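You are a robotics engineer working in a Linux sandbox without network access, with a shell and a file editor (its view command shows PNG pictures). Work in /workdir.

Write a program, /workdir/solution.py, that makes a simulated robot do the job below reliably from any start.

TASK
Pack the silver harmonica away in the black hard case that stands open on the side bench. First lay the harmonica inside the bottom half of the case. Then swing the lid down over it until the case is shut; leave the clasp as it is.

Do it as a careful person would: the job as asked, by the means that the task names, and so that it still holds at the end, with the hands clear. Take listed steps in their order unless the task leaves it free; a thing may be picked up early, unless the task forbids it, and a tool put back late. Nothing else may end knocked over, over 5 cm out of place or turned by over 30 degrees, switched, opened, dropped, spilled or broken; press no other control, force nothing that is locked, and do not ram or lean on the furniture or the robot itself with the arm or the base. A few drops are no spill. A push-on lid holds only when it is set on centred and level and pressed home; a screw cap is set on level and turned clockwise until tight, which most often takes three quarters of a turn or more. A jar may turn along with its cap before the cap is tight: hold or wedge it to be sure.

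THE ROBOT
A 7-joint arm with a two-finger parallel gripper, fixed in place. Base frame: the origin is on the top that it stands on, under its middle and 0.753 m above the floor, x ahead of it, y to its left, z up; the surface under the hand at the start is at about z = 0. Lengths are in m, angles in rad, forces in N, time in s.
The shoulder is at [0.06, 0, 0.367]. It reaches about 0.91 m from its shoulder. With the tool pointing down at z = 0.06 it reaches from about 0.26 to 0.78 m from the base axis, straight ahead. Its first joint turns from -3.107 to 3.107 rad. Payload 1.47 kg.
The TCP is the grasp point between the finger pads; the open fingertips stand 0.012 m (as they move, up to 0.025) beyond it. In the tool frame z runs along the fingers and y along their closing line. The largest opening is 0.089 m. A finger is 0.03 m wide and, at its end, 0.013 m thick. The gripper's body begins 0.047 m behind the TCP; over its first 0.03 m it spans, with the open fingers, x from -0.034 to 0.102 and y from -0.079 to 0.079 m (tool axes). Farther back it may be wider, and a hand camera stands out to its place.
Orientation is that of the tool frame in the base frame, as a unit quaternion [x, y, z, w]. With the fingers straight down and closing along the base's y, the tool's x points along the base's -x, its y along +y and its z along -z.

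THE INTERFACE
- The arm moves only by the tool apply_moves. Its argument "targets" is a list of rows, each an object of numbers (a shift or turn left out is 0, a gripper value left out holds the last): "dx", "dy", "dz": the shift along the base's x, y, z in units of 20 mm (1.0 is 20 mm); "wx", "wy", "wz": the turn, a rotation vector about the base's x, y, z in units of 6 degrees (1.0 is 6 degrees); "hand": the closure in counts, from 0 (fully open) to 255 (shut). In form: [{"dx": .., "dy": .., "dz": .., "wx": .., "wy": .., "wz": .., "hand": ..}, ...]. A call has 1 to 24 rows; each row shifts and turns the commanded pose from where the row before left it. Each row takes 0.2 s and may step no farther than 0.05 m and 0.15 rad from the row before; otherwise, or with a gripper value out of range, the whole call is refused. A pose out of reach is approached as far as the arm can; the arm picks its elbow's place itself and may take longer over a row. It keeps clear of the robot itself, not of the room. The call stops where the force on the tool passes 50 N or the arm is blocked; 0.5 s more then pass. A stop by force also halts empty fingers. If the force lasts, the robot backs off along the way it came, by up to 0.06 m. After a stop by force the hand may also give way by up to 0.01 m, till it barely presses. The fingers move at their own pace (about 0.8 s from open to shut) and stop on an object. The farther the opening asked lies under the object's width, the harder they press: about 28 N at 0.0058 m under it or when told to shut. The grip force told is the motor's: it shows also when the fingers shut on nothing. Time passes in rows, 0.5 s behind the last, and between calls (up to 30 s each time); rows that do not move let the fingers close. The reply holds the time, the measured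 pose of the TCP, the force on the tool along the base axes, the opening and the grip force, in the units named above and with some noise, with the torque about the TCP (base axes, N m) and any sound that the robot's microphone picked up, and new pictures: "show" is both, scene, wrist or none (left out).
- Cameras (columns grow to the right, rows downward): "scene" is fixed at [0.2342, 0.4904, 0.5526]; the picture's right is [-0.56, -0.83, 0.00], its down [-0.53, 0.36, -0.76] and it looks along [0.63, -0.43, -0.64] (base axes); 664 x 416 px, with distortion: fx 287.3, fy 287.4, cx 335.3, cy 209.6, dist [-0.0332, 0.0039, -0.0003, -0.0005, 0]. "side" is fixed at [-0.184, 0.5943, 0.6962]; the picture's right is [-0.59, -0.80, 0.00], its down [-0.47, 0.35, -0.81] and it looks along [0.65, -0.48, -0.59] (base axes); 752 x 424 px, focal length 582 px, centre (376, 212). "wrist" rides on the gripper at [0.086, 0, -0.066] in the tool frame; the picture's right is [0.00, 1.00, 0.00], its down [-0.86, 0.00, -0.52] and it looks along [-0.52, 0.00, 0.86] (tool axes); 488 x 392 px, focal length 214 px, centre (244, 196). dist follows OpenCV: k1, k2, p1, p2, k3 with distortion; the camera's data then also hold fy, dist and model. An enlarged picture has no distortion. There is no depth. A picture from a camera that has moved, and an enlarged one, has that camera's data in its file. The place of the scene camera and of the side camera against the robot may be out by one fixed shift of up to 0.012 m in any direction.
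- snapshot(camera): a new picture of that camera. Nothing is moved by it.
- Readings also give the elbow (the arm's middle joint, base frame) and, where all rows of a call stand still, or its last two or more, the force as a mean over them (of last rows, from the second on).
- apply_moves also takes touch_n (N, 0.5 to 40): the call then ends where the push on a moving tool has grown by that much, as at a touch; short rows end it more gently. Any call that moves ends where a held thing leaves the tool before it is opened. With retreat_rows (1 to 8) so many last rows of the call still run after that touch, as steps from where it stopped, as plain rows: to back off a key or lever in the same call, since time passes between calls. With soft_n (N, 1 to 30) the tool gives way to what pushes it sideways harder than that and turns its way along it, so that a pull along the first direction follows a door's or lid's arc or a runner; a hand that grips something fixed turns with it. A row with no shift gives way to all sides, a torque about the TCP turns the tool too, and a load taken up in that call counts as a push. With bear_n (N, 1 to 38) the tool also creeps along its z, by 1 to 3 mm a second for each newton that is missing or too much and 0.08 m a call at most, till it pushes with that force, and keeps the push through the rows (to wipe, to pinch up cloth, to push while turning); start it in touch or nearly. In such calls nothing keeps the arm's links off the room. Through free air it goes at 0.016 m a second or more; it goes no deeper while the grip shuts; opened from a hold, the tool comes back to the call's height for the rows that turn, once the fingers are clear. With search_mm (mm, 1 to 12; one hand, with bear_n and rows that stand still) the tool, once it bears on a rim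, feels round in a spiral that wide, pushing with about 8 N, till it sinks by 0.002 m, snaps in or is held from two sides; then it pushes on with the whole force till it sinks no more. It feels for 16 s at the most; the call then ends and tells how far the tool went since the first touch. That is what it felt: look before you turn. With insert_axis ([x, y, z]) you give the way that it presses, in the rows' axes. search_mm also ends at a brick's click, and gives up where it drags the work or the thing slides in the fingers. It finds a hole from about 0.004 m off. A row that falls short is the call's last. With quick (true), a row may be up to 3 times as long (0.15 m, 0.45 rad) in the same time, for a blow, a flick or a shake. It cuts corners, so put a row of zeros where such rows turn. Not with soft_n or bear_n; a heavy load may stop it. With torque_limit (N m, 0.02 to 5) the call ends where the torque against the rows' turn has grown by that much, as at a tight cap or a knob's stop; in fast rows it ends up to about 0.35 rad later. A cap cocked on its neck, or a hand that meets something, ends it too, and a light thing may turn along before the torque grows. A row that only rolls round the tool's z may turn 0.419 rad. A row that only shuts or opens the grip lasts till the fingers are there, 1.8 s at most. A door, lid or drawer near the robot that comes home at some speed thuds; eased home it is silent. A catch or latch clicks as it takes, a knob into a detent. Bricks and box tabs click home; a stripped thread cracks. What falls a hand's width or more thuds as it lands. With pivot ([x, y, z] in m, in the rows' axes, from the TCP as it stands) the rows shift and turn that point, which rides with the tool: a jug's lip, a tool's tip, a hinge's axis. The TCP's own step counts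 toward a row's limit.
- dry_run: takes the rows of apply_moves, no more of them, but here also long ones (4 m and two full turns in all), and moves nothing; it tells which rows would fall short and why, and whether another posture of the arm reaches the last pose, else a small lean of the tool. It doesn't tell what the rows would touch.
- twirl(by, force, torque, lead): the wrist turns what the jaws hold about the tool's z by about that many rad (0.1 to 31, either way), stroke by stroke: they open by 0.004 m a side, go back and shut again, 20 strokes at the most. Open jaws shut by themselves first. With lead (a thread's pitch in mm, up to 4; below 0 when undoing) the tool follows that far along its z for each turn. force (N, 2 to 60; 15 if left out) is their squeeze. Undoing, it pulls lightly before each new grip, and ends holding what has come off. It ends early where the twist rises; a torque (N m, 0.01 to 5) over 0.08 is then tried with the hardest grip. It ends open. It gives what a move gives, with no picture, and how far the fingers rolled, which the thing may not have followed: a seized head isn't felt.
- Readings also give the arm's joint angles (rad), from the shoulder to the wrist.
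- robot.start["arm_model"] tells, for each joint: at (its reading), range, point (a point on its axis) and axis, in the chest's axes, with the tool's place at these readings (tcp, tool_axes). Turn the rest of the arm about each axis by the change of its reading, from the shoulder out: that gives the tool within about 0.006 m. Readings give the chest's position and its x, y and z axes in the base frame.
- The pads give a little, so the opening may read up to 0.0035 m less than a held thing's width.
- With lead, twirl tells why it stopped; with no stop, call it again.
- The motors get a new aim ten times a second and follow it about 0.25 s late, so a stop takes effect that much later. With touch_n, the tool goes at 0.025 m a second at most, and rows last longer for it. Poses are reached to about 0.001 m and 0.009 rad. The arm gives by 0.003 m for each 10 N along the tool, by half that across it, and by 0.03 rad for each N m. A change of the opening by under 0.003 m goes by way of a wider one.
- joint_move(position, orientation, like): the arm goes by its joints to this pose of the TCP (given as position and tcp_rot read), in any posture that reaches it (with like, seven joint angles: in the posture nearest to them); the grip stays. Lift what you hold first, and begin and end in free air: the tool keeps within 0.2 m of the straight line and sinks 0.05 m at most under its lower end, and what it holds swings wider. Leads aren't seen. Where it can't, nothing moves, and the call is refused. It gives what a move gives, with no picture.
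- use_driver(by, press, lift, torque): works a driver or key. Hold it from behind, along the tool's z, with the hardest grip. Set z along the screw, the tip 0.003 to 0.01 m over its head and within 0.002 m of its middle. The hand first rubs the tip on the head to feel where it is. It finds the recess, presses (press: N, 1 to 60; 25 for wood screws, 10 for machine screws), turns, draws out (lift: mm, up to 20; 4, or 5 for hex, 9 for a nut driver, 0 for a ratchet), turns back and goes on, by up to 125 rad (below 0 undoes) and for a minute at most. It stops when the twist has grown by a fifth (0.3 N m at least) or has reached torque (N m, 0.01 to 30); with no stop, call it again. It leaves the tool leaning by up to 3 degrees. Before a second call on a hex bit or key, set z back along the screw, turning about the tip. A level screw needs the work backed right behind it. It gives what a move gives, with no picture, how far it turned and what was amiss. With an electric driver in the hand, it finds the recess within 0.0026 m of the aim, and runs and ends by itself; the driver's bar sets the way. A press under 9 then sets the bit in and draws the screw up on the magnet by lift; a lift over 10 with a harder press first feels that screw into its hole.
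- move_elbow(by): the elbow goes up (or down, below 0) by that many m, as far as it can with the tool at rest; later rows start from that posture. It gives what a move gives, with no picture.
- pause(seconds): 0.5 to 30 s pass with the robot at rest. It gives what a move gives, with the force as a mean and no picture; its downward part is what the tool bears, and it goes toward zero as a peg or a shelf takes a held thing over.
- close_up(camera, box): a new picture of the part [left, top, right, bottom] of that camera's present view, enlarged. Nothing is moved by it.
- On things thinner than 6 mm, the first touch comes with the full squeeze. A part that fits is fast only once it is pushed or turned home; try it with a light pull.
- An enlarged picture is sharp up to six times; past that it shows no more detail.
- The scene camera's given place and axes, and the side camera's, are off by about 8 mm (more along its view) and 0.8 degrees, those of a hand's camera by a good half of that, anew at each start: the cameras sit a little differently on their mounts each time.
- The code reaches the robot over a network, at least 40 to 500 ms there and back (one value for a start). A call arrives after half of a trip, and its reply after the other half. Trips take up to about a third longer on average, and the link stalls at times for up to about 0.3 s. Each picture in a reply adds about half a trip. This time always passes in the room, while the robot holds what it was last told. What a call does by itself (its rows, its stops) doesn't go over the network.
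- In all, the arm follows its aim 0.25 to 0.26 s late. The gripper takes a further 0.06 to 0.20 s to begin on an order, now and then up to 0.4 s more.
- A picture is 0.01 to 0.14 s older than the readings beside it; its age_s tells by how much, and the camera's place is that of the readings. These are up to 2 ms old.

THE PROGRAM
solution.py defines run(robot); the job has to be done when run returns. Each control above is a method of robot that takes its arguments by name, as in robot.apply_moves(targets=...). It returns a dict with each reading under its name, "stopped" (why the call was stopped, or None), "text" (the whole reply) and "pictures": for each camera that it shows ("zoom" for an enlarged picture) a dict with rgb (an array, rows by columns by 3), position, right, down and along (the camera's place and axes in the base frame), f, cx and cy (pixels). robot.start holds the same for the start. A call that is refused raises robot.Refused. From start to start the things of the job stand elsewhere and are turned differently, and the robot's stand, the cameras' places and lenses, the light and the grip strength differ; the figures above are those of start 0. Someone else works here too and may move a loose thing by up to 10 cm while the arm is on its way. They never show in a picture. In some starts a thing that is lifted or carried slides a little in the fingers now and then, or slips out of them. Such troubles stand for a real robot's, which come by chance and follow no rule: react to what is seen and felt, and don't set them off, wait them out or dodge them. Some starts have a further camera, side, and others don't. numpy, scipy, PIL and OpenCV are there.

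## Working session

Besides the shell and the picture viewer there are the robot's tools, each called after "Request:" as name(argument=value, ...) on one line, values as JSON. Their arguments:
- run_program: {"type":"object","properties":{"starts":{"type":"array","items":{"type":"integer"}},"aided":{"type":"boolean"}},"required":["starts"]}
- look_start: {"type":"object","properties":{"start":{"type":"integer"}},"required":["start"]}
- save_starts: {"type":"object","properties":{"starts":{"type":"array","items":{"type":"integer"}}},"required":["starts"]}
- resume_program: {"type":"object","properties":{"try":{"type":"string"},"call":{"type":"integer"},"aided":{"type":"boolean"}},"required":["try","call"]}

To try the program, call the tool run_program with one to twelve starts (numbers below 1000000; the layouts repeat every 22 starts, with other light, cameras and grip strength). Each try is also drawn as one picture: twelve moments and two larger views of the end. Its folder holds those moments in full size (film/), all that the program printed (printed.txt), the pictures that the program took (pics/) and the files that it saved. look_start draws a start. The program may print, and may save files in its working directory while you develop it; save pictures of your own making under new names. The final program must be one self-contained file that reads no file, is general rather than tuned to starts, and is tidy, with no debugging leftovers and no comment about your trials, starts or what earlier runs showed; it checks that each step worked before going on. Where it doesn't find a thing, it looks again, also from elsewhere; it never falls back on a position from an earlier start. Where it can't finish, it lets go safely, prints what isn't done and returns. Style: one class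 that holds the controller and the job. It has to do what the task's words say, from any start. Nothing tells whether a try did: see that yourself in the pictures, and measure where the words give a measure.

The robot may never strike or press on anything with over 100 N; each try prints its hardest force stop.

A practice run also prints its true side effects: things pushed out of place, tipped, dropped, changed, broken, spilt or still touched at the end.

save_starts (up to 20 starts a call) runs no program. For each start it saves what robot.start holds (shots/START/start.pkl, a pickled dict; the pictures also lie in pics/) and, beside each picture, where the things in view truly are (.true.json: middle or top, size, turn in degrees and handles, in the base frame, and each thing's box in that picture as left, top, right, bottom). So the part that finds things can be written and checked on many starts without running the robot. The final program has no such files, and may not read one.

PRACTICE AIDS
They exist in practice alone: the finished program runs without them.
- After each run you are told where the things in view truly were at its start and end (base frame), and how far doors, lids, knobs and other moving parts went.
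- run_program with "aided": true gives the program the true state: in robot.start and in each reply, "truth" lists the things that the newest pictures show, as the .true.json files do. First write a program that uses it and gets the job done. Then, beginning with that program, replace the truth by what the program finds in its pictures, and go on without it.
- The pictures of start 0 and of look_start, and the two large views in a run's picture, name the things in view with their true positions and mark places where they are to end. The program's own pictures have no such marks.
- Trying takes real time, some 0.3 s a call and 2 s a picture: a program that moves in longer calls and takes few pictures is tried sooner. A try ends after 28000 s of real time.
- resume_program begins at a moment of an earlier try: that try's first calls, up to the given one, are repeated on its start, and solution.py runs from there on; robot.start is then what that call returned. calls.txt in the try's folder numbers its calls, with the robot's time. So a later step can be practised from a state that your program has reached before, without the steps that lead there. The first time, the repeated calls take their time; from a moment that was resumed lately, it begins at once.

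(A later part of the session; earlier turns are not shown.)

```bash
cd /workdir && ls && cat build.sh && wc -l head.py eye.py arm.py see.py job.py tail.py dev.py exp.py && cat exp.py && cat mkexp.py
```

```text
__pycache__
arm.py
build.sh
core.py
data.py
dev.py
dev_aided.py
dev_truth.py
e.sh
ev.py
ev2.py
exp.py
eye.py
hd.pkl
hd.py
head.py
job.py
kin.py
maps.py
mkexp.py
mont.py
o1
o2
offl.py
old
pics
reach.py
runs
see.py
shots
solution.py
start0
t1.py
t10.py
t11.py
t12.py
t13.py
t14.py
t15.py
t16.py
t2.py
t3.py
t4.py
t5.py
t6.py
t7.py
t8.py
t9.py
tab.py
tail.py
util.py
#!/bin/bash
# usage: build.sh final|dev [noside]
cd /workdir
(cat head.py eye.py arm.py; echo; cat see.py job.py) > core.py
if [ "$1" = final ]; then cat core.py tail.py > solution.py; else cat core.py dev.py > solution.py; [ "$2" = noside ] && echo "NO_SIDE=True" >> solution.py; fi
python3 -m py_compile solution.py && wc -l solution.py
  168 head.py
  203 eye.py
  374 arm.py
  197 see.py
  158 job.py
    2 tail.py
   79 dev.py
   57 exp.py
 1238 total

# ---- practice-only experiments (never part of the final file) ----
def _mode(s):
    p=np.array(s.robot.start['position'])
    return next((m for q,m in EXP if np.linalg.norm(p-q)<1e-3),None)
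_carry=HarmonicaPacker.carry
def _carry2(s,load):
    m=_mode(s);first=not hasattr(s,'_done')
    if m in('belief','side','high'): s._done=True
    if first and m=='belief':
        tp('EXP belief');s.case=s.case+[0.05,-0.06,0.35,0]
    if first and m=='side':
        tp('EXP side');t=shifted(s.tool,0.06*UP);s.move([t]);axis=(t@load)[:3,0]
        for sg in(1,-1):
            q=frame(turn(sg*1.2*axis)@t[:3,:3],t[:3,3]-0.015*UP)
            if s.can_follow([q]) and s.trace([glide(t,q,5)],s.joints,.03)[0][0]>-0.5: break
        s.move([q]);s.set_opening(.05);s.move([shifted(q,-0.07*q[:3,2])]);s.move([shifted(t,.08*UP)]);return None
    if first and m=='high':
        tp('EXP high');s.move([shifted(s.tool,0.125*UP)]);s.set_opening(.05);return None
    place=_carry(s,load)
    if first and m=='highin' and place is not None:
        s._done=True;tp('EXP highin');s.move([shifted(place,0.12*UP)]);s.set_opening(.05);return None
    if first and place is not None and m and m[0] in'rto':
        kind,target={'radial':(0,0.0),'radialout':(0,0.02),'radialin':(0,-0.025),'tangent':(1,-0.004),'tangentout':(1,0.004),'outside':(1,0.019)}[m]
        body=place@load;best=None;s._done=True
        for sg in(1,-1):
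            d=sg*body[:3,kind]*[1,1,0]
            k=min(np.arange(0,.15,.001),key=lambda k:abs(rim_distance(s.case,(body[:3,3]+k*d)[None])[0]-target))
            q=shifted(place,k*d+0.04*UP);g=s.trace([glide(s.tool,q,5)],s.joints,.05,load)[0][0]
            if best is None or g>best[0]: best=(g,q)
        tp('EXP',m,'gap %.3f'%best[0])
        if best[0]<0.003: return place
        s.move([best[1]],stride=.015)
        if m=='outside': s.move([shifted(best[1],-0.016*UP)],stride=.004,touch_n=3)
        s.set_opening(.04);s.harmonica[:2]=(s.tool@load)[:2,3];return None
    return place
HarmonicaPacker.carry=_carry2
_shut=HarmonicaPacker.shut_lid
def _shut2(s):
    if _mode(s)=='belief': tp('EXP belief2');s.case=s.case+[-0.04,0.05,-0.3,0]
    return _shut(s)
HarmonicaPacker.shut_lid=_shut2

_run=run
def run(robot):
    if not robot.start.get('pictures') or len(robot.start['pictures'])<2:
        class R:
            def __getattr__(s,n): return getattr(robot,n)
        r=R();r.start=dict(robot.start,pictures={c:robot.snapshot(camera=c)['pictures'][c] for c in('scene','side','wrist')})
        _fh2=HarmonicaPacker.find_harmonica
        def fh(s,overview=None):
            if overview is not None: s.harmonica=np.array([*GUESS,0,.028,.021,0])
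            return _fh2(s)
        HarmonicaPacker.find_harmonica=fh
        robot=r
    _run(robot)
GUESS=(0.19,0.27)
import sys,pickle,os
os.system('./build.sh dev')
E=[(list(pickle.load(open(f'shots/{a.split(":")[0]}/start.pkl','rb'))['position']),a.split(':')[1]) for a in sys.argv[1:]]
open('solution.py','a').write(open('exp.py').read()+'EXP=%r\n'%[([float(x) for x in p],m) for p,m in E])
```

```bash
cd /workdir && cat head.py eye.py arm.py
```

```text
"""Lay the harmonica in the open hard case and swing the lid shut."""
import itertools

import cv2
import numpy as np
from scipy import ndimage, optimize
from scipy.spatial.transform import Rotation

UP = np.array([0.0, 0.0, 1.0])

# The things of the job (m). A case is (x, y, heading of the hinge, lid angle);
# a harmonica is (x, y, heading, width, height, level that it rests on).
HARMONICA = (0.102, 0.028, 0.021)
CASE_HALF = (0.081, 0.073)
CASE_RIM = 0.020
CASE_FLOOR = 0.0065
CASE_SHUT = 0.040
HINGE = 0.083
LID_DEPTH = 0.028
CLASP = (np.array([-0.089, -0.008, 0.0]), np.array([0.012, 0.022, 0.03]))
CLUTTER = 0.046

# The robot: its plate (middle, half size), the foot of the post on it, and in the tool frame
# the hand as balls (x, y, z, radius), its camera, and the outline of an open finger as that camera sees it.
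PLATE = (np.array([0.0, 0.04, 0.085]), np.array([0.135, 0.172, 0.015]))
POST = np.array([-0.1, 0.175, 0.1])
HAND_BALLS = np.array(
    [(0, side * y, z, r) for side in (-1, 1)
     for y, z, r in ((0.072, -0.068, 0.018), (0.05, -0.05, 0.017), (0.02, -0.078, 0.037), (0.018, -0.12, 0.04))]
    + [(0, 0, -0.165, 0.055), (0, 0, -0.21, 0.052), (0, 0, -0.26, 0.055),
       (-0.038, 0, -0.09, 0.022), (-0.038, 0, -0.112, 0.022), (0.093, 0, -0.078, 0.024), (0.062, 0, -0.107, 0.016)])
CAMERA = np.array([0.086, 0.0, -0.066])
CAMERA_AIM = np.array([-0.33, 0.0, 0.944])
FINGER_EDGE = np.array([(-0.0145, 0.0445, -0.025), (-0.0145, 0.0445, 0.011), (0.0145, 0.0445, 0.011),
                        (0.0145, 0.0516, 0.011), (0.0145, 0.0535, -0.025)])
MAX_OPENING = 0.089
FINGERTIP = 0.025
REACH = 1.05

# The map of the bench: the x (and y) of its cells.
MAP = np.arange(-1.2, 1.2, 0.005)


# ---- Geometry ----

def heading(angle):
    return np.array([np.cos(angle), np.sin(angle), 0.0])


def wrap(angle):
    return (angle + np.pi) % (2 * np.pi) - np.pi


def turn(vector):
    return Rotation.from_rotvec(vector).as_matrix()


def frame(axes, origin):
    pose = np.eye(4)
    pose[:3, :3], pose[:3, 3] = axes, origin
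    return pose


def shifted(pose, shift):
    return frame(pose[:3, :3], pose[:3, 3] + shift)


def placed(pose, points):
    """Points of a frame (or of a stack of frames) in the base frame."""
    return points @ np.swapaxes(pose[..., :3, :3], -1, -2) + pose[..., None, :3, 3]


def block(*sides):
    """The points of a lattice, from its values along each axis."""
    return np.stack(np.meshgrid(*sides, indexing="ij"), -1).reshape(-1, len(sides))


def hand_axes(yaw, pitch=0.0):
    """Fingers down with the camera side toward yaw; pitch swings the fingers toward that side."""
    return turn(UP * yaw) @ turn([0, -pitch, 0]) @ np.diag([1.0, -1.0, -1.0])


def glide(start, end, steps, spin=0.0):
    """Even steps from one pose to another; spin is the turn about the vertical, which may exceed a half turn."""
    rest = Rotation.from_matrix(turn(-UP * spin) @ end[:3, :3] @ start[:3, :3].T).as_rotvec()
    share = np.arange(1, steps + 1)[:, None] / steps
    poses = np.tile(np.eye(4), (steps, 1, 1))
    poses[:, :3, :3] = turn(share * UP * spin) @ turn(share * rest) @ start[:3, :3]
    poses[:, :3, 3] = start[:3, 3] + share * (end[:3, 3] - start[:3, 3])
    return poses


def box_distance(points, middle, half):
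    out = np.abs(points - middle) - half
    return np.linalg.norm(np.maximum(out, 0), axis=-1) + np.minimum(out.max(axis=-1), 0)


def case_frame(case):
    """Origin under the middle of the bottom half, x toward the hinge."""
    return frame(turn(UP * case[2]), [case[0], case[1], 0.0])


def lid_frame(case):
    """Origin on the hinge; the lid lies along -x and bulges along z."""
    return case_frame(case) @ frame(turn([0, case[3], 0]), [HINGE, 0.0, CASE_RIM])


def rim_distance(case, points):
    """About how far points lie outside the outline of the bottom half, seen from above."""
    local = placed(np.linalg.inv(case_frame(case)), points)[..., :2]
    return (np.cbrt((np.abs(local / CASE_HALF) ** 3).sum(-1)) - 1) * CASE_HALF[1]


def lid_distance(case, points):
    """About how far points lie outside the lid."""
    along, aside, deep = np.moveaxis(placed(np.linalg.inv(lid_frame(case)), points), -1, 0)
    width = CASE_HALF[1] + 0.003
    across = np.cbrt(np.abs((along + HINGE) * width / HINGE) ** 3 + np.abs(aside) ** 3)
    return box_distance(np.stack([across, deep], -1), [0.0, LID_DEPTH / 2], [width, LID_DEPTH / 2])


def shell(rings):
    """Points on one half of the case, from the scale and the height of its rings."""
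    around = np.array([heading(angle)[:2] for angle in np.linspace(0, 2 * np.pi, 28, endpoint=False)])
    outline = np.sign(around) * np.abs(around) ** (2 / 3) * CASE_HALF
    return np.vstack([np.c_[scale * outline, np.full(len(outline), height)] for scale, height in rings])


TRAY = shell([(0.97, 0.002), (1.0, 0.012), (1.0, CASE_RIM)])
LINING = shell([(scale, CASE_FLOOR) for scale in (0.2, 0.45, 0.7)])
LID = shell([(1.0, 0.0), (0.97, 0.012), (0.77, 0.021), (0.35, 0.026)]) * [0.97, 1.01, 1] - [HINGE, 0, 0]
CORNERS = block(*[(-0.5, 0.5)] * 3) * HARMONICA
OUTLINE = block(np.linspace(-0.5, 0.5, 9), (-0.5, 0.5), [0]) * HARMONICA
CELLS = block(MAP, MAP, [0]).reshape(len(MAP), len(MAP), 3)


def harmonica_frame(harmonica):
    x, y, yaw, _, height, level = harmonica
    return frame(turn(UP * yaw), [x, y, level + height / 2])


def room_in_case(case, body):
    """The least gap between the inside of the case's wall and a harmonica with this frame."""
    return -rim_distance(case, placed(body, CORNERS)).max() - 0.005


def resting_level(case, harmonica):
    """The level of the underside of a harmonica that lies in the case, leans on its rim, or lies on the bench."""
    body = harmonica_frame(harmonica)
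    if room_in_case(case, body) > -0.004:
        return CASE_FLOOR
    return 0.75 * CASE_RIM if rim_distance(case, placed(body, OUTLINE)).min() < -0.007 else 0.0


def on_its_side(harmonica):
    return harmonica[4] > harmonica[3]


def on_map(layer, points):
    return ndimage.map_coordinates(layer, np.moveaxis(points[..., :2] - MAP[0], -1, 0) / (MAP[1] - MAP[0]),
                                   order=1, mode="nearest")


def depth_within(region):
    """How far each cell of the map lies inside a region; below zero outside it."""
    return (ndimage.distance_transform_edt(region) - ndimage.distance_transform_edt(~region)) * (MAP[1] - MAP[0])


# ---- Pictures ----

def project(picture, points):
    """Pixels (column, row) of points in the base frame."""
    rays = (points - picture["position"]) @ np.array([picture["right"], picture["down"], picture["along"]]).T
    x, y = np.moveaxis(rays[..., :2] / np.maximum(rays[..., 2:], 0.005), -1, 0)
    if picture.get("dist") is not None:
        k1, k2, p1, p2, k3 = picture["dist"]
        square = np.minimum(x * x + y * y, 4.0)
        gain = 1 + square * (k1 + square * (k2 + square * k3)) + 2 * (p1 * y + p2 * x)
        x, y = x * gain + p2 * square, y * gain + p1 * square
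    pixels = np.stack([x * picture["f"] + picture["cx"], y * picture.get("fy", picture["f"]) + picture["cy"]], -1)
    return np.clip(pixels - 0.5, -3000, 3000).astype(np.float32)


def sample(picture, layer, points):
    """A layer of a picture at a table of points; zero outside the picture."""
    return cv2.remap(layer, project(picture, points), None, cv2.INTER_LINEAR)


def paint(canvas, pixels, value):
    """Fill the convex hull of the pixels."""
    hull = cv2.convexHull(pixels.astype(np.float32))
    cv2.fillConvexPoly(canvas, np.round(16 * hull).astype(np.int32), value, shift=4)


def bench_colour(picture):
    """The colour of the wooden bench, which is the largest warmly coloured thing in view."""
    pixels = cv2.blur(picture["rgb"].astype(np.float32), (5, 5))[::3, ::3].reshape(-1, 3) + 1
    warmth = pixels[:, 0] / (pixels[:, 1] + 2)
    return np.median(pixels[warmth >= min(1.4, np.quantile(warmth, 0.95))], axis=0)


def make_view(picture, blockers, bench, case):
    """A picture with the layers that the finders work on.

    clear: 1 where no blocker (a convex cloud of points) hides the room; black: from -1 to 1, and 0 where hidden;
    grey: 0 for the bench's hue and about 1 for none; light: the log of the brightness against the bench's.
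    """
    clear = np.ones(picture["rgb"].shape[:2], np.float32)
    for cloud in blockers:
        ahead = cloud[(cloud - picture["position"]) @ picture["along"] > 0.02]
        if len(ahead):
            paint(clear, project(picture, ahead), 0.0)
    rgb = cv2.GaussianBlur(picture["rgb"].astype(np.float32), (0, 0), 0.6)
    glow = np.maximum(rgb @ [3, -2, 0], rgb[..., 1]) / (bench @ [3, -2, 0])
    limit = 0.32
    if case is not None:
        shades = sample(picture, (glow * clear).astype(np.float32), placed(case_frame(case), LINING)[None])
        shades = shades[(shades > 0.05) & (shades < 0.4)]
        if len(shades) > 20:
            limit = max(limit, 1.45 * np.median(shades))
    tones = np.log((rgb + 5) / (bench + 5))
    layers = {"clear": clear, "black": clear * np.clip(3 * (1 - glow / limit), -1, 1),
              "grey": tones @ [-2, 1, 1], "light": tones[..., 1]}
    return dict(picture, **{name: layer.astype(np.float32) for name, layer in layers.items()})


def polish(score, start, steps):
    """Climb to the nearest peak of a score, and give it with its height; values with a step of zero stay."""
    free = np.diag(steps)[np.flatnonzero(steps)]
    simplex = np.vstack([np.zeros(len(free)), np.eye(len(free))]) - 0.25
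    best = optimize.minimize(lambda change: -score(start + change @ free), simplex[0], method="Nelder-Mead",
                             options={"initial_simplex": simplex, "xatol": 0.03, "fatol": np.inf})
    return start + best.x @ free, -best.fun


def lens_shift(pictures, tool):
    """How far the hand's camera sits from its given place (tool axes), from the outline of the open fingers.

    The pictures show the fingers against different backgrounds; the last was taken with the tool at the given pose.
    """
    light = np.max([picture["rgb"][..., 0] / bench_colour(picture)[0] for picture in pictures], axis=0)
    edges = np.hypot(*np.gradient(cv2.GaussianBlur(np.clip(light, 0.55, 0.9).astype(np.float32), (0, 0), 1.5)))
    outline = np.vstack([np.linspace(a, b, 10)[1:-1] for a, b in zip(FINGER_EDGE, FINGER_EDGE[1:])])
    outline = np.vstack([outline, outline * [1, -1, 1]])

    def match(shifts):
        return 10 * sample(pictures[-1], edges, placed(tool, outline - shifts[:, None])).mean(1)

    shifts = block(*[np.arange(-0.015, 0.016, 0.0015)] * 3)
    shift, quality = polish(lambda trial: match(trial[None])[0], shifts[match(shifts).argmax()], (0.001,) * 3)
    return shift if quality > 0.45 else np.zeros(3)


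def case_match(view, case, margin=0.0, layer="black"):
    """The sum of a layer within the case's outline, as a share of its size; black in a margin counts against it."""
    distance = (np.r_[case[:2], 0.03] - view["position"]) @ view["along"]
    if distance < 0.05:
        return 0.0
    scale = view["f"] / distance
    band = int(margin * scale)
    halves = [project(view, placed(case_frame(case), TRAY)), project(view, placed(lid_frame(case), LID))]
    low = np.maximum(np.vstack(halves).min(0).astype(int) - band - 1, 0)
    high = np.maximum(np.vstack(halves).max(0).astype(int) + band + 2, 0)
    patch = view[layer][low[1]:high[1], low[0]:high[0]]
    if not patch.size:
        return 0.0
    inside = np.zeros(patch.shape, np.uint8)
    for half in halves:
        paint(inside, half - low, 1)
    total = patch[inside > 0].sum()
    if band:
        total -= np.maximum(patch[cv2.dilate(inside, np.ones((2 * band + 1,) * 2, np.uint8)) > inside], 0).sum()
    return total / (0.03 * scale ** 2)


def fit_case(views, case, steps=(0.01, 0.01, 0.12, 0.0), margin=0.0):
    return polish(lambda trial: sum(case_match(view, trial, margin) for view in views), case, steps)


def case_agreement(views, case):
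    """How black the part of the case's outline that the views show is, from -1 to 1."""
    shown = sum(case_match(view, case, layer="clear") for view in views)
    return sum(case_match(view, case) for view in views) / max(shown, 0.1)


def search_case(views, middle, reach, lid):
    """The case within reach of the middle that best explains the black in the views, and its score."""
    spots = block(*[np.arange(-reach, reach, 0.02)] * 2, [0])
    spots = spots[np.linalg.norm(spots, axis=1) < reach] + np.r_[middle, 0]
    inside = spots[:, None] + block((-0.04, 0, 0.04), (-0.04, 0, 0.04), [CASE_RIM])
    blackness = sum(sample(view, view["black"], inside).mean(1) for view in views)
    trials = [np.array([*spots[index, :2], yaw, lid])
              for index in np.argsort(-blackness)[:40] for yaw in np.radians(range(0, 360, 20))]
    scores = [sum(case_match(view, trial, 0.015) for view in views) for trial in trials]
    fits = [fit_case(views, trials[index], margin=0.015) for index in np.argsort(scores)[-3:]]
    return max(fits, key=lambda fit: fit[1])


def camera_shift(view, case):
    """The shift of a fixed camera's given place that makes it show the case where it is known to be."""
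    def match(shift):
        return case_match(dict(view, position=view["position"] + shift), case) - 100 * shift @ shift

    across = np.array([view["right"], view["down"]])
    return polish(lambda shift: match(shift @ across), np.zeros(2), (0.01, 0.01))[0] @ across


def harmonica_match(view, harmonica):
    """How well a grey plate with an edge all round shows at the harmonica's top, from 0 to 1."""
    top = shifted(harmonica_frame(harmonica), (harmonica[4] / 2 - 0.002) * UP)
    half = np.array([HARMONICA[0] - 0.004, harmonica[3] - 0.003, 0]) / 2
    run = np.linspace(-0.9, 0.9, 12)
    sides = half * [block(run, [-1], [0]), block(run, [1], [0]), block([-1], 0.7 * run, [0]), block([1], 0.7 * run, [0])]
    step = max(0.002, 1.3 * np.linalg.norm(top[:3, 3] - view["position"]) / view["f"])
    outward = step * np.array([[0, -1, 0], [0, 1, 0], [-1, 0, 0], [1, 0, 0]])[:, None]
    face = half * block(run, (-0.6, -0.2, 0.2, 0.6), [0]).reshape(4, -1, 3)
    points = placed(top, np.vstack([sides - outward, sides + outward, face]))
    clear, grey, light = (sample(view, view[name], points).reshape(3, 4, -1) for name in ("clear", "grey", "light"))
    greyer = np.maximum(np.minimum(grey[0], 1.2) - grey[1], 0)
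    lighter = np.maximum(light[0] - light[1], 0.5 * (light[1] - light[0]))
    edges = np.where(clear[0] * clear[1] > 0.9, np.tanh(2 * np.hypot(greyer, lighter)), 0.3).mean(1)
    silver = np.clip(np.minimum(grey[2] - 0.2, 1.9 - grey[2]) / 0.35, 0, 1)
    return np.prod(edges ** [0.3, 0.3, 0.2, 0.2]) * np.where(clear[2] > 0.9, silver, 0.6).mean()


def fit_harmonica(view, harmonica):
    return polish(lambda trial: harmonica_match(view, trial), harmonica, (0.004, 0.004, 0.07, 0, 0, 0))


def rails_match(view, harmonica):
    """How well the covers show as two bright grey rails, as they do when it stands on its side, from 0 to 1."""
< truncated lines 332-500 >
...s(roll) + 2 * np.maximum(np.abs(roll) - 2.8, 0)
                + 3 * np.maximum(bend - 2.8, 0) + 2 * np.maximum(0.9 - bend, 0) + np.maximum(-0.5 - back, 0))

    @staticmethod
    def tightness(gaps, wanted=0.025):
        return 100 * np.maximum(wanted - gaps, 0)

    def ranked(self, gaps, costs, wanted=0.025, least=0.008):
        """Indices of the usable choices, best first; a gap under the wanted one costs extra."""
        return [index for index in np.argsort(costs + self.tightness(gaps, wanted)) if gaps[index] >= least]

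    # ---- Moving ----

    @property
    def tool(self):
        return frame(Rotation.from_quat(self.state["tcp_rot"]).as_matrix(), self.state["position"])

    @property
    def joints(self):
        return np.array(self.state["joint angles"])

    def rows(self, poses, stride=None):
        """Rows that lead through the poses, cut into steps no longer than stride if that is given."""
        rows, last = [], self.tool
        for pose in poses:
            shift = pose[:3, 3] - last[:3, 3]
            twist = Rotation.from_matrix(pose[:3, :3] @ last[:3, :3].T).as_rotvec()
            steps = 1 if stride is None else int(max(np.linalg.norm(shift) / stride, np.linalg.norm(twist) / 0.12)) + 1
            values = np.r_[shift / 0.02, np.degrees(twist) / 6] / steps
            rows += [dict(zip(("dx", "dy", "dz", "wx", "wy", "wz"), values.tolist()))] * steps
            last = pose
        return rows

    def move(self, poses, stride=0.03, **options):
        """Go through the poses and come to rest; False if the arm stopped or fell short."""
        rows = self.rows(poses, stride) + [{"dz": 0.0}] * 2
        for first in range(0, len(rows), 24):
            self.state = self.robot.apply_moves(targets=rows[first:first + 24], **options)
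            if self.state["stopped"]:
                return False
        return np.linalg.norm(self.tool[:3, 3] - poses[-1][:3, 3]) < 0.008

    def can_follow(self, poses):
        return "fall short:" not in self.robot.dry_run(targets=self.rows(poses))["text"]

    def set_opening(self, opening):
        counts = float(np.clip(255 * (1 - opening / MAX_OPENING), 0, 255))
        self.state = self.robot.apply_moves(targets=[{"hand": counts}] * 3)

    def rise(self, height):
        """Take the hand up to this height by a way that keeps clear of the lid."""
        tool = self.tool
        if tool[2, 3] >= height - 0.01:
            return
        outward = (tool[:3, 3] - self.shoulder) * [1, 1, 0]
        ways = [0 * UP, -0.2 * outward, 0.4 * outward, -0.15 * tool[:3, 2] * [1, 1, 0]]
        paths = [glide(tool, shifted(tool, way + UP * (height - tool[2, 3])), 8) for way in ways]
        gaps = self.trace(paths, self.joints, self.state["grip_width"])[0]
        best = np.argmax(np.minimum(gaps, 0.02) - 0.001 * np.arange(len(ways)))
        self.move(paths[best][-1:])

    def travel(self, pose, joints):
        """Go to a pose in the given posture, by way of a height that clears the lid; False if refused."""
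        self.rise(0.27)
        try:
            self.state = self.robot.joint_move(
                position=pose[:3, 3].tolist(), orientation=Rotation.from_matrix(pose[:3, :3]).as_quat().tolist(),
                like=joints.tolist())
        except self.robot.Refused:
            return False
        return not self.state["stopped"] and self.move([pose])

    # ---- Planning ----

    def plan_views(self, target, distance):
        """Poses and postures, best first, from which the hand's camera sees the target past the lid."""
        azimuth = np.arctan2(*(target - self.shoulder)[1::-1])
        poses, costs = [], []
        for swing, pitch in itertools.product(np.radians(range(-150, 151, 30)), np.radians(range(-10, 61, 10))):
            axes = hand_axes(azimuth + swing, pitch)
            sight = axes @ CAMERA_AIM
            back = max(distance, (0.26 + (axes @ CAMERA)[2] - target[2]) / -sight[2])
            eye = target - back * sight
            hidden = 0.0
            if self.case is not None:
                hidden = max(0.0, 0.075 - lid_distance(self.case, np.linspace(target, eye, 20)).min())
            poses.append(frame(axes, eye - axes @ CAMERA))
            costs.append(0.15 * abs(swing) + 0.3 * abs(pitch) + 2 * np.arccos(-sight[2]) ** 2 + 20 * hidden)
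        gaps, strain, joints, _ = self.trace(np.array(poses)[:, None], None, MAX_OPENING)
        return [(poses[index], joints[index]) for index in self.ranked(gaps, costs + strain, 0.05, 0.03)]

    def grasp_pose(self, harmonica, flip, pitch, offset, skew):
        """The hand across the harmonica, offset along it, with the fingertips just over what it rests on."""
        x, y, yaw, _, _, level = harmonica
        axes = hand_axes(yaw + flip + skew, pitch)
        origin = np.array([x, y, 0.0]) + offset * heading(yaw + flip) - 0.018 * axes[:, 2]
        origin[2] = level + 0.003 + FINGERTIP * np.cos(pitch) + 0.015 * abs(np.sin(pitch))
        return frame(axes, origin)

    def load_pose(self, harmonica, grasp, flip, offset, skew):
        """The harmonica in the tool frame, once the closing fingers have squared it up."""
        body = harmonica_frame(harmonica)
        yaw = harmonica[2] + flip
        middle = body[:3, 3] + offset * (heading(yaw) - heading(yaw + skew))
        return np.linalg.inv(grasp) @ frame(turn(UP * (yaw + skew)), middle)

    @staticmethod
    def grasp_opening(harmonica, skew):
        return min(MAX_OPENING, (harmonica[3] + 0.03 * abs(np.sin(skew))) / np.cos(skew) + 0.024)

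    def space(self, outline):
        """The least gap between an outline on the bench (or each of a stack) and the case or other things."""
        return np.minimum(rim_distance(self.case, outline), on_map(self.from_clutter, outline)).min(-1)

    def plan_grasps(self, harmonica):
        """Grasps, best first, that the arm reaches from above and that let it lay the harmonica in the case."""
        offsets = (0, -0.012, 0.012, -0.024, 0.024, -0.034, 0.034)
        for skews in ((0,), (-20, 20), (-35, 35), (-50, 50)):
            choices = list(itertools.product((0.0, np.pi), np.radians(range(-20, 56, 5)), offsets, np.radians(skews)))
            grasps = np.array([self.grasp_pose(harmonica, *choice) for choice in choices])
            opening = self.grasp_opening(harmonica, choices[-1][3])
            paths = [glide(shifted(grasp, UP * (0.31 - grasp[2, 3])), grasp, 8) for grasp in grasps]
            gaps, strain, first, _ = self.trace(paths, None, opening)
            gaps[self.crowding(grasps, opening) > 0.5] = -1.0
            costs = strain + [2 * abs(pitch) + 30 * abs(offset) for _, pitch, offset, _ in choices]
            totals, laying = {}, {}
            for index in self.ranked(gaps, costs):
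                flip, pitch, offset, skew = choices[index]
                load = self.load_pose(harmonica, grasps[index], flip, offset, skew)
                if skew and self.space(placed(grasps[index] @ load, OUTLINE)) < 0.012:
                    continue
                if (flip, pitch) not in laying and len(laying) < 10:
                    laying[flip, pitch] = self.plan_places(load, harmonica[4])
                    if laying[flip, pitch]:
                        totals[index] = costs[index] + self.tightness(gaps[index]) + laying[flip, pitch][0][1]
            for index in sorted(totals, key=totals.get):
                yield choices[index], paths[index][0], first[index]

    def way_out(self, harmonica):
        """The shift that takes the harmonica toward the middle of the case if it is over it, else into the open.

        One that stands on its side goes crosswise, which tips it over.
        """
        body = harmonica_frame(harmonica)
        angles = np.radians((90, 270) if on_its_side(harmonica) else range(0, 360, 15))
        ways = np.array([heading(harmonica[2] + angle) for angle in angles])
        inward = ways[:, :2] @ (self.case[:2] - harmonica[:2])
        if rim_distance(self.case, body[None, :3, 3])[0] < 0:
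            return max(inward.max(), 0.02) * ways[inward.argmax()]
        ways *= 0.025 if on_its_side(harmonica) else 0.045
        outline = placed(body, OUTLINE) + ways[:, None]
        space = np.min([self.space(outline), on_map(self.from_edge, outline).min(1),
                        lid_distance(self.case, outline + 0.08 * UP).min(1) - 0.02], axis=0)
        radii = np.linalg.norm((body[:3, 3] + ways - self.shoulder)[:, :2], axis=1)
        return ways[np.argmax(np.minimum(space, 0.04) - 0.5 * np.maximum(np.abs(radii - 0.5) - 0.2, 0))]

    def plan_drags(self, harmonica):
        """Paths and first postures, best first, on which the shut fingertips bear on the harmonica and draw it free."""
        way = self.way_out(harmonica)
        paths, costs = [], []
        for swing, pitch, offset in itertools.product(
                np.radians(range(-180, 180, 30)), np.radians(range(-36, 61, 12)), (0, -0.02, 0.02, -0.038, 0.038)):
            axes = hand_axes(self.azimuth(harmonica) + swing, pitch)
            spot = placed(harmonica_frame(harmonica), np.array([[offset, 0, harmonica[4] / 2]]))[0]
            touch = frame(axes, spot - axes @ [-0.0145 * np.sign(pitch), 0, FINGERTIP])
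            entry = glide(shifted(touch, UP * (0.34 - touch[2, 3])), touch, 8)
            paths.append(np.vstack([entry, [shifted(touch, way)]]))
            costs.append(2 * abs(pitch) + 30 * abs(offset) + 0.15 * abs(swing))
        gaps, strain, first, _ = self.trace(paths, None, 0.0)
        return [(paths[index], first[index]) for index in self.ranked(gaps, costs + strain)]

    def plan_places(self, load, height):
        """Tool poses and their costs, best first, that lay the load down near the middle of the case."""
        poses, costs = [], []
        for yaw, (back, aside), roll in itertools.product(
                np.radians(range(0, 360, 15)), ((0, 0), (0.01, 0), (0.02, 0), (0.008, 0.01), (0.008, -0.01)),
                (0, -0.17, 0.17)):
            middle = [-back, aside, CASE_FLOOR + height / 2 + 0.018 * abs(roll)]
            spot = case_frame(self.case) @ frame(turn(UP * yaw) @ turn([roll, 0, 0]), middle)
            room = room_in_case(self.case, spot)
            if room > 0.008:
                poses.append(spot @ np.linalg.inv(load))
                costs.append(10 * np.hypot(back, aside) + 60 * max(0.018 - room, 0) + 4 * abs(roll))
        gaps, strain, _, _ = self.trace([[pose, shifted(pose, 0.05 * UP)] for pose in poses], None, 0.045)
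        costs += strain
        return [(poses[index], costs[index] + self.tightness(gaps[index])) for index in self.ranked(gaps, costs)]

    def hazard(self, track):
        """A cost for carrying along a track from which a slip would land on other things or off the bench."""
        risk = (np.clip(1 - on_map(self.from_clutter, track) / 0.05, 0, 1)
                + 4 * np.clip(1 - on_map(self.from_edge, track) / 0.07, 0, 1) ** 2)
        return 15 * risk[1:] @ np.linalg.norm(np.diff(track[:, :2], axis=0), axis=1)

    def plan_carries(self, start, joints, load, places):
        """Paths, best first, that take the load to one of the places, low over the bench and round the lid."""
        detours = [[]] + [[(ahead, side * aside) for ahead, aside in corners] for side in (-1, 1) for corners in (
            [(-0.03, 0.15)], [(0.05, 0.2)], [(0.17, 0.19), (0.02, 0.17)], [(0.2, 0.23), (0.0, 0.21)])]
        share = np.linspace(0, 1, 17)
        middle = (start @ load)[:3, 3]
        near = lid_distance(self.case, middle + np.array([[0, 0, 0.08], [0.001, 0, 0.08], [0, 0.001, 0.08]]))
        away = np.r_[near[1:] - near[0], 0] / 0.001 * np.clip(0.1 - near[0], 0, 0.03)
        paths, costs = [], []
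        for (place, cost), detour, lift in itertools.product(places, detours, (0.04, 0.06, 0.12, 0.21)):
            corners = placed(case_frame(self.case), np.array([(*corner, 0) for corner in detour]).reshape(-1, 3))
            corners = np.vstack([start[:3, 3] + away, corners, place[:3, 3]])[:, :2]
            run = np.r_[0, np.cumsum(np.linalg.norm(np.diff(corners, axis=0), axis=1) + 1e-6)]
            track = np.c_[np.interp(share * run[-1], run, corners[:, 0]), np.interp(share * run[-1], run, corners[:, 1])]
            level = max(start[2, 3] + lift, place[2, 3] + 0.03)
            spin = Rotation.from_matrix(place[:3, :3] @ start[:3, :3].T).as_rotvec()[2]
            for whole, order in itertools.product((spin, spin - np.copysign(2 * np.pi, spin)), (0, 1, 2)):
                turns = np.vstack([[start], glide(start, place, 48, whole)])
                progress = (np.minimum(1.6 * share, 1), share, np.maximum(1.6 * share - 0.6, 0))[order]
                across = turns[np.round(48 * progress).astype(int)]
                across[:, :2, 3], across[:, 2, 3] = track, level
                path = np.vstack([glide(start, across[0], 3)[:-1], across, glide(across[-1], place, 3)])
                paths.append(path)
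                costs.append(cost + 8 * lift + 2 * run[-1] + 0.15 * abs(whole) + self.hazard((across @ load)[:, :3, 3]))
        order = np.argsort(costs)
        for first in range(0, len(order), 400):
            batch = order[first:first + 400]
            gaps, strain, _, _ = self.trace(np.array(paths)[batch, :-1], joints, HARMONICA[1], load)
            totals = np.array(costs)[batch] + strain
            yield from (paths[batch[index]] for index in self.ranked(gaps, totals)[:6])

    def plan_swings(self):
        """Paths and first postures, best first, on which the shut fingertips push the lid down from behind."""
        opened = self.case[3]
        base = case_frame(self.case)
        angles = np.linspace(opened + 0.42, 0.27, 14)
        paths, costs = [], []
        outward = np.arctan2(*(base[:3, 3] - self.shoulder)[1::-1])
        for yaw, lean, aside, radius in itertools.product(
                np.radians(range(0, 360, 30)), np.radians([0, 12, 24, 36]), (0, -0.025, 0.025), (0.14, 0.125)):
            axes = turn(lean * heading(outward + np.pi / 2)) @ hand_axes(self.case[2] + yaw)
            tips = np.c_[HINGE - radius * np.cos(angles), np.full(14, aside), CASE_RIM + radius * np.sin(angles)]
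            path = [frame(axes, tip - FINGERTIP * axes[:, 2]) for tip in placed(base, tips)]
            entry = glide(shifted(path[0], UP * (0.32 - path[0][2, 3])), path[0], 4)
            paths.append(np.vstack([entry, path[1:], [shifted(path[-1], -0.02 * UP)]]))
            costs.append(2 * lean + 20 * abs(aside) + 10 * (0.14 - radius) + 0.1 * abs(np.sin(2 * yaw)))
        paths = np.array(paths)
        entry_gaps, entry_strain, first, behind = self.trace(paths[:, :4], None, 0.0)
        gaps, strain, _, _ = self.trace(paths[:, 4:], behind, 0.0, lid=False)
        costs += np.maximum(entry_strain, strain)
        usable = self.ranked(np.minimum(entry_gaps + 0.008, gaps), costs, least=0.012)
        return [(paths[index], first[index]) for index in usable]
```

```bash
cd /workdir && sed -n 160,203p eye.py; sed -n 1,135p arm.py
```

```text
def rails_match(view, harmonica):
    """How well the covers show as two bright grey rails, as they do when it stands on its side, from 0 to 1."""
    top = shifted(harmonica_frame(harmonica), (harmonica[4] / 2 - 0.002) * UP)
    lanes = block(np.linspace(-0.058, 0.058, 30), (-0.013, -0.0072, 0, 0.0072, 0.013), [0]).reshape(30, 5, 3)
    grey, light = (sample(view, view[name], placed(top, lanes)) for name in ("grey", "light"))
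    lighter = np.maximum(light[:, 1::2] - np.maximum(light[:, :-1:2], light[:, 2::2]), 0)
    rails = np.clip(grey[:, 1::2] / 0.6, 0, 1) * np.tanh(4 * lighter)
    return rails[3:-3].mean(0).min() * (1 - rails[[0, 1, -2, -1]].mean())


def fit_rails(view, harmonica):
    x, y, yaw, width, height, level = harmonica
    trials = [np.array([x - aside * np.sin(yaw), y + aside * np.cos(yaw), yaw + twist, height, width, level])
              for aside, twist in block(np.linspace(-0.01, 0.01, 11), np.linspace(-0.12, 0.12, 7))]
    start = max(trials, key=lambda trial: rails_match(view, trial))
    return polish(lambda trial: rails_match(view, trial), start, (0.004, 0.004, 0.03, 0, 0, 0))


def silver_bars(view, middle, reach):
    """The bright grey bars of the harmonica's size that a view shows within reach of the middle."""
    cell = 0.003
    run = np.arange(-reach, reach, cell)
    table = block(middle[0] + run, middle[1] + run, [HARMONICA[2]]).reshape(len(run), -1, 3)
    silver = view["clear"] * np.clip(view["grey"] / 0.8, 0, 1) * np.clip((view["light"] + 0.7) / 1.8, 0, 1.2)
    silver = sample(view, silver, table)
    near = block(*[cell * np.arange(-22, 23)] * 2, [0]).reshape(45, 45, 3)
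    yaws = np.radians(range(0, 180, 10))
    answers = []
    for yaw in yaws:
        along, across = near @ heading(yaw), near @ heading(yaw + np.pi / 2)
        beyond = np.abs(along) - HARMONICA[0] / 2, np.abs(across) - HARMONICA[1] / 2
        parts = [np.maximum(*beyond) < -0.002]
        parts += [(beyond[0] < 0) & (np.abs(side * across - HARMONICA[1] / 2 - 0.008) < 0.005) for side in (-1, 1)]
        parts += [(beyond[1] < 0) & (np.abs(side * along - HARMONICA[0] / 2 - 0.008) < 0.005) for side in (-1, 1)]
        inner, *outer = (cv2.filter2D(silver, -1, part / part.sum()) for part in parts)
        answers.append((inner - (np.mean(outer, axis=0) + np.max(outer, axis=0)) / 2) * (inner > 0.42))
    best = np.max(answers, axis=0) * (np.linalg.norm(table, axis=-1) < REACH)
    peaks = np.argwhere((best == ndimage.maximum_filter(best, 13)) & (best > 0.08))
    return [np.array([*table[peak][:2], yaws[np.argmax([answer[peak] for answer in answers])], *HARMONICA[1:], 0.0])
            for peak in sorted(map(tuple, peaks), key=lambda peak: -best[peak])[:14]]



class HarmonicaPacker:
    """The arm's controller and the job that it does."""

    def __init__(self, robot):
        self.robot = robot
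        self.state = robot.start
        self.model = {key: np.array(value) for key, value in robot.start["arm_model"].items()}
        self.chest = np.array(robot.start["chest position"])
        self.shoulder = self.chest + self.model["point"][0]
        self.shifts = {camera: np.zeros(3) for camera in robot.start["pictures"]}
        self.case = None
        self.harmonica = None
        self.missed_at = np.full(2, np.inf)
        self.bare = self.top = np.zeros(CELLS.shape[:2], bool)
        self.from_edge = self.from_clutter = np.ones(self.bare.shape)

    # ---- The arm's model ----

    def forward(self, joints):
        """Tool poses, joint points and joint axes for a stack of joint angles."""
        axes = np.tile(np.eye(3), (len(joints), 1, 1))
        shift = np.zeros((len(joints), 3))
        points, directions = [], []
        for index, change in enumerate((joints - self.model["at"]).T):
            point = axes @ self.model["point"][index] + shift
            direction = axes @ self.model["axis"][index]
            step = turn(direction * change[:, None])
            axes, shift = step @ axes, np.einsum("nij,nj->ni", step, shift - point) + point
            points.append(point + self.chest)
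            directions.append(direction)
        tool = np.tile(np.eye(4), (len(joints), 1, 1))
        tool[:, :3, :3] = axes @ self.model["tool_axes"].T
        tool[:, :3, 3] = axes @ self.model["tcp"] + shift + self.chest
        return tool, np.stack(points, 1), np.stack(directions, 1)

    def inverse(self, poses, seeds=None, rounds=40):
        """Elbow-up joint angles for a stack of poses, and whether each is reached with room to spare."""
        low, high = self.model["range"].T + [[0.08], [-0.08]]
        low[3] = 0.47
        if seeds is None:
            out = poses[:, :3, 3] - self.shoulder
            joints = np.tile([0.0, 0.3, 0.0, 1.7, 0.0, 1.1, 0.0], (len(poses), 1))
            joints[:, 0] = np.arctan2(out[:, 1], out[:, 0])
            joints[:, 6] = wrap(joints[:, 0] - np.arctan2(poses[:, 1, 0], poses[:, 0, 0]))
        else:
            joints = seeds.copy()
        for count in range(rounds + 1):
            tool, points, directions = self.forward(joints)
            twist = Rotation.from_matrix(poses[:, :3, :3] @ np.swapaxes(tool[:, :3, :3], 1, 2)).as_rotvec()
            error = np.hstack([poses[:, :3, 3] - tool[:, :3, 3], 0.3 * twist])
            if count == rounds:
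                break
            rates = np.concatenate([np.cross(directions, tool[:, None, :3, 3] - points), 0.3 * directions], 2)
            pull = -0.3 * joints * [0, 0, 1, 0, 0.1, 0, 0] * (count < rounds - 2)
            need = error - np.einsum("njk,nj->nk", rates, pull)
            normal = np.swapaxes(rates, 1, 2) @ rates + 1e-4 * np.eye(6)
            step = pull + (rates @ np.linalg.solve(normal, need[..., None]))[..., 0]
            joints += step / np.maximum(1, np.abs(step).max(1, keepdims=True) / 0.4)
            joints[:, :6] = np.clip(joints[:, :6], low[:6], high[:6])
        if seeds is None:
            joints[:, 6] = wrap(joints[:, 6])
        return joints, (np.linalg.norm(error, axis=1) < 0.002) & (np.abs(joints[:, 6]) < high[6])

    def balls(self, joints, opening, load=None):
        """The arm, the hand, the fingers and a load (given in the tool frame) as balls: centres and radii."""
        tool, points, _ = self.forward(joints)
        fingers = [(0, side * (opening / 2 + 0.004), z, 0.015) for side in (-1, 1) for z in (-0.03, -0.01, 0.012)]
        hand = np.vstack([HAND_BALLS, fingers])
        if load is not None:
            along = placed(load, np.outer(np.linspace(-0.04, 0.04, 4), [1, 0, 0]))
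            hand = np.vstack([hand, np.c_[along, np.full(4, 0.018)]])
        share = np.linspace(0, 1, 6)[:, None]
        links = [points[:, None, a] + share * (points[:, None, b] - points[:, None, a]) for a, b in ((1, 3), (3, 5))]
        return np.concatenate(links + [placed(tool, hand[:, :3])], 1), np.r_[np.full(12, 0.065), hand[:, 3]]

    def clearance(self, joints, opening, load=None, lid=True):
        """The least gap between the robot and the lid, its own plate and column, and what lies on the bench."""
        centres, radii = self.balls(joints, opening, load)
        gaps = box_distance(centres, *PLATE) - radii
        column = np.r_[self.shoulder[:2], 0.25]
        gaps[:, 12:] = np.minimum(gaps, box_distance(centres, column, [0.0, 0.0, 0.15]) - radii - 0.075)[:, 12:]
        body = 12 + len(HAND_BALLS)
        gaps[:, :body] = np.minimum(gaps, centres[..., 2] - radii - CASE_RIM)[:, :body]
        if lid and self.case is not None:
            gaps = np.minimum(gaps, lid_distance(self.case, centres) - radii)
        return gaps.min(1)

    def crowding(self, tools, opening, load=None):
        """A cost for the hand, the fingertips or the load coming near the case's wall or the things on the bench."""
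        balls = [HAND_BALLS] + [block((-0.011, 0.011), (-opening / 2 - radius, opening / 2 + radius), [z], [radius])
                                for z, radius in ((0.02, 0.004), (0.005, 0.006), (-0.01, 0.007))]
        if load is not None:
            balls.append(np.c_[placed(load, CORNERS), np.zeros(len(CORNERS))])
        balls = np.vstack(balls)
        centres = placed(tools, balls[:, :3])
        gaps = np.maximum(on_map(self.from_clutter, centres) - 0.003, centres[..., 2] - CLUTTER)
        if self.case is not None:
            wall = np.abs(rim_distance(self.case, centres) + 0.002) - 0.004
            gaps = np.minimum(gaps, np.maximum(wall, centres[..., 2] - CASE_RIM))
        return 200 * np.maximum(0.005 - (gaps - balls[:, 3]).min(1), 0)

    def trace(self, paths, seeds, opening, load=None, lid=True):
        """Follow a stack of paths in the model.

        Gives the least gap on each (-1 if out of reach), how awkward it is, and the first and last joint angles.
        """
        paths = np.asarray(paths)
        if seeds is not None:
            seeds = np.broadcast_to(seeds, (len(paths), 7))
        joints, reached = self.inverse(paths[:, 0], seeds)
        first = joints.copy()
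        gaps = np.where(reached, self.clearance(joints, opening, load, lid), -1.0)
        strain = self.strain(joints)
        crowding = self.crowding(paths.reshape(-1, 4, 4), opening, load).reshape(len(paths), -1).max(1)
        for index in range(1, paths.shape[1]):
            alive = np.flatnonzero(gaps > 0)
            if len(alive):
                joints[alive], reached = self.inverse(paths[alive, index], joints[alive], rounds=7)
                here = self.clearance(joints[alive], opening, load, lid)
                gaps[alive] = np.minimum(gaps[alive], np.where(reached, here, -1.0))
                strain = np.maximum(strain, self.strain(joints))
        return gaps, strain + crowding, first, joints

    @staticmethod
    def strain(joints):
        """A cost for postures with the elbow aside, the arm folded or stretched, or the wrist wound up."""
        _, back, aside, bend, twist, _, roll = joints.T
        return (2 * np.abs(aside) + 0.3 * np.abs(twist) + 0.05 * np.abs(roll) + 2 * np.maximum(np.abs(roll) - 2.8, 0)
                + 3 * np.maximum(bend - 2.8, 0) + 2 * np.maximum(0.9 - bend, 0) + np.maximum(-0.5 - back, 0))

    @staticmethod
    def tightness(gaps, wanted=0.025):
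        return 100 * np.maximum(wanted - gaps, 0)
```

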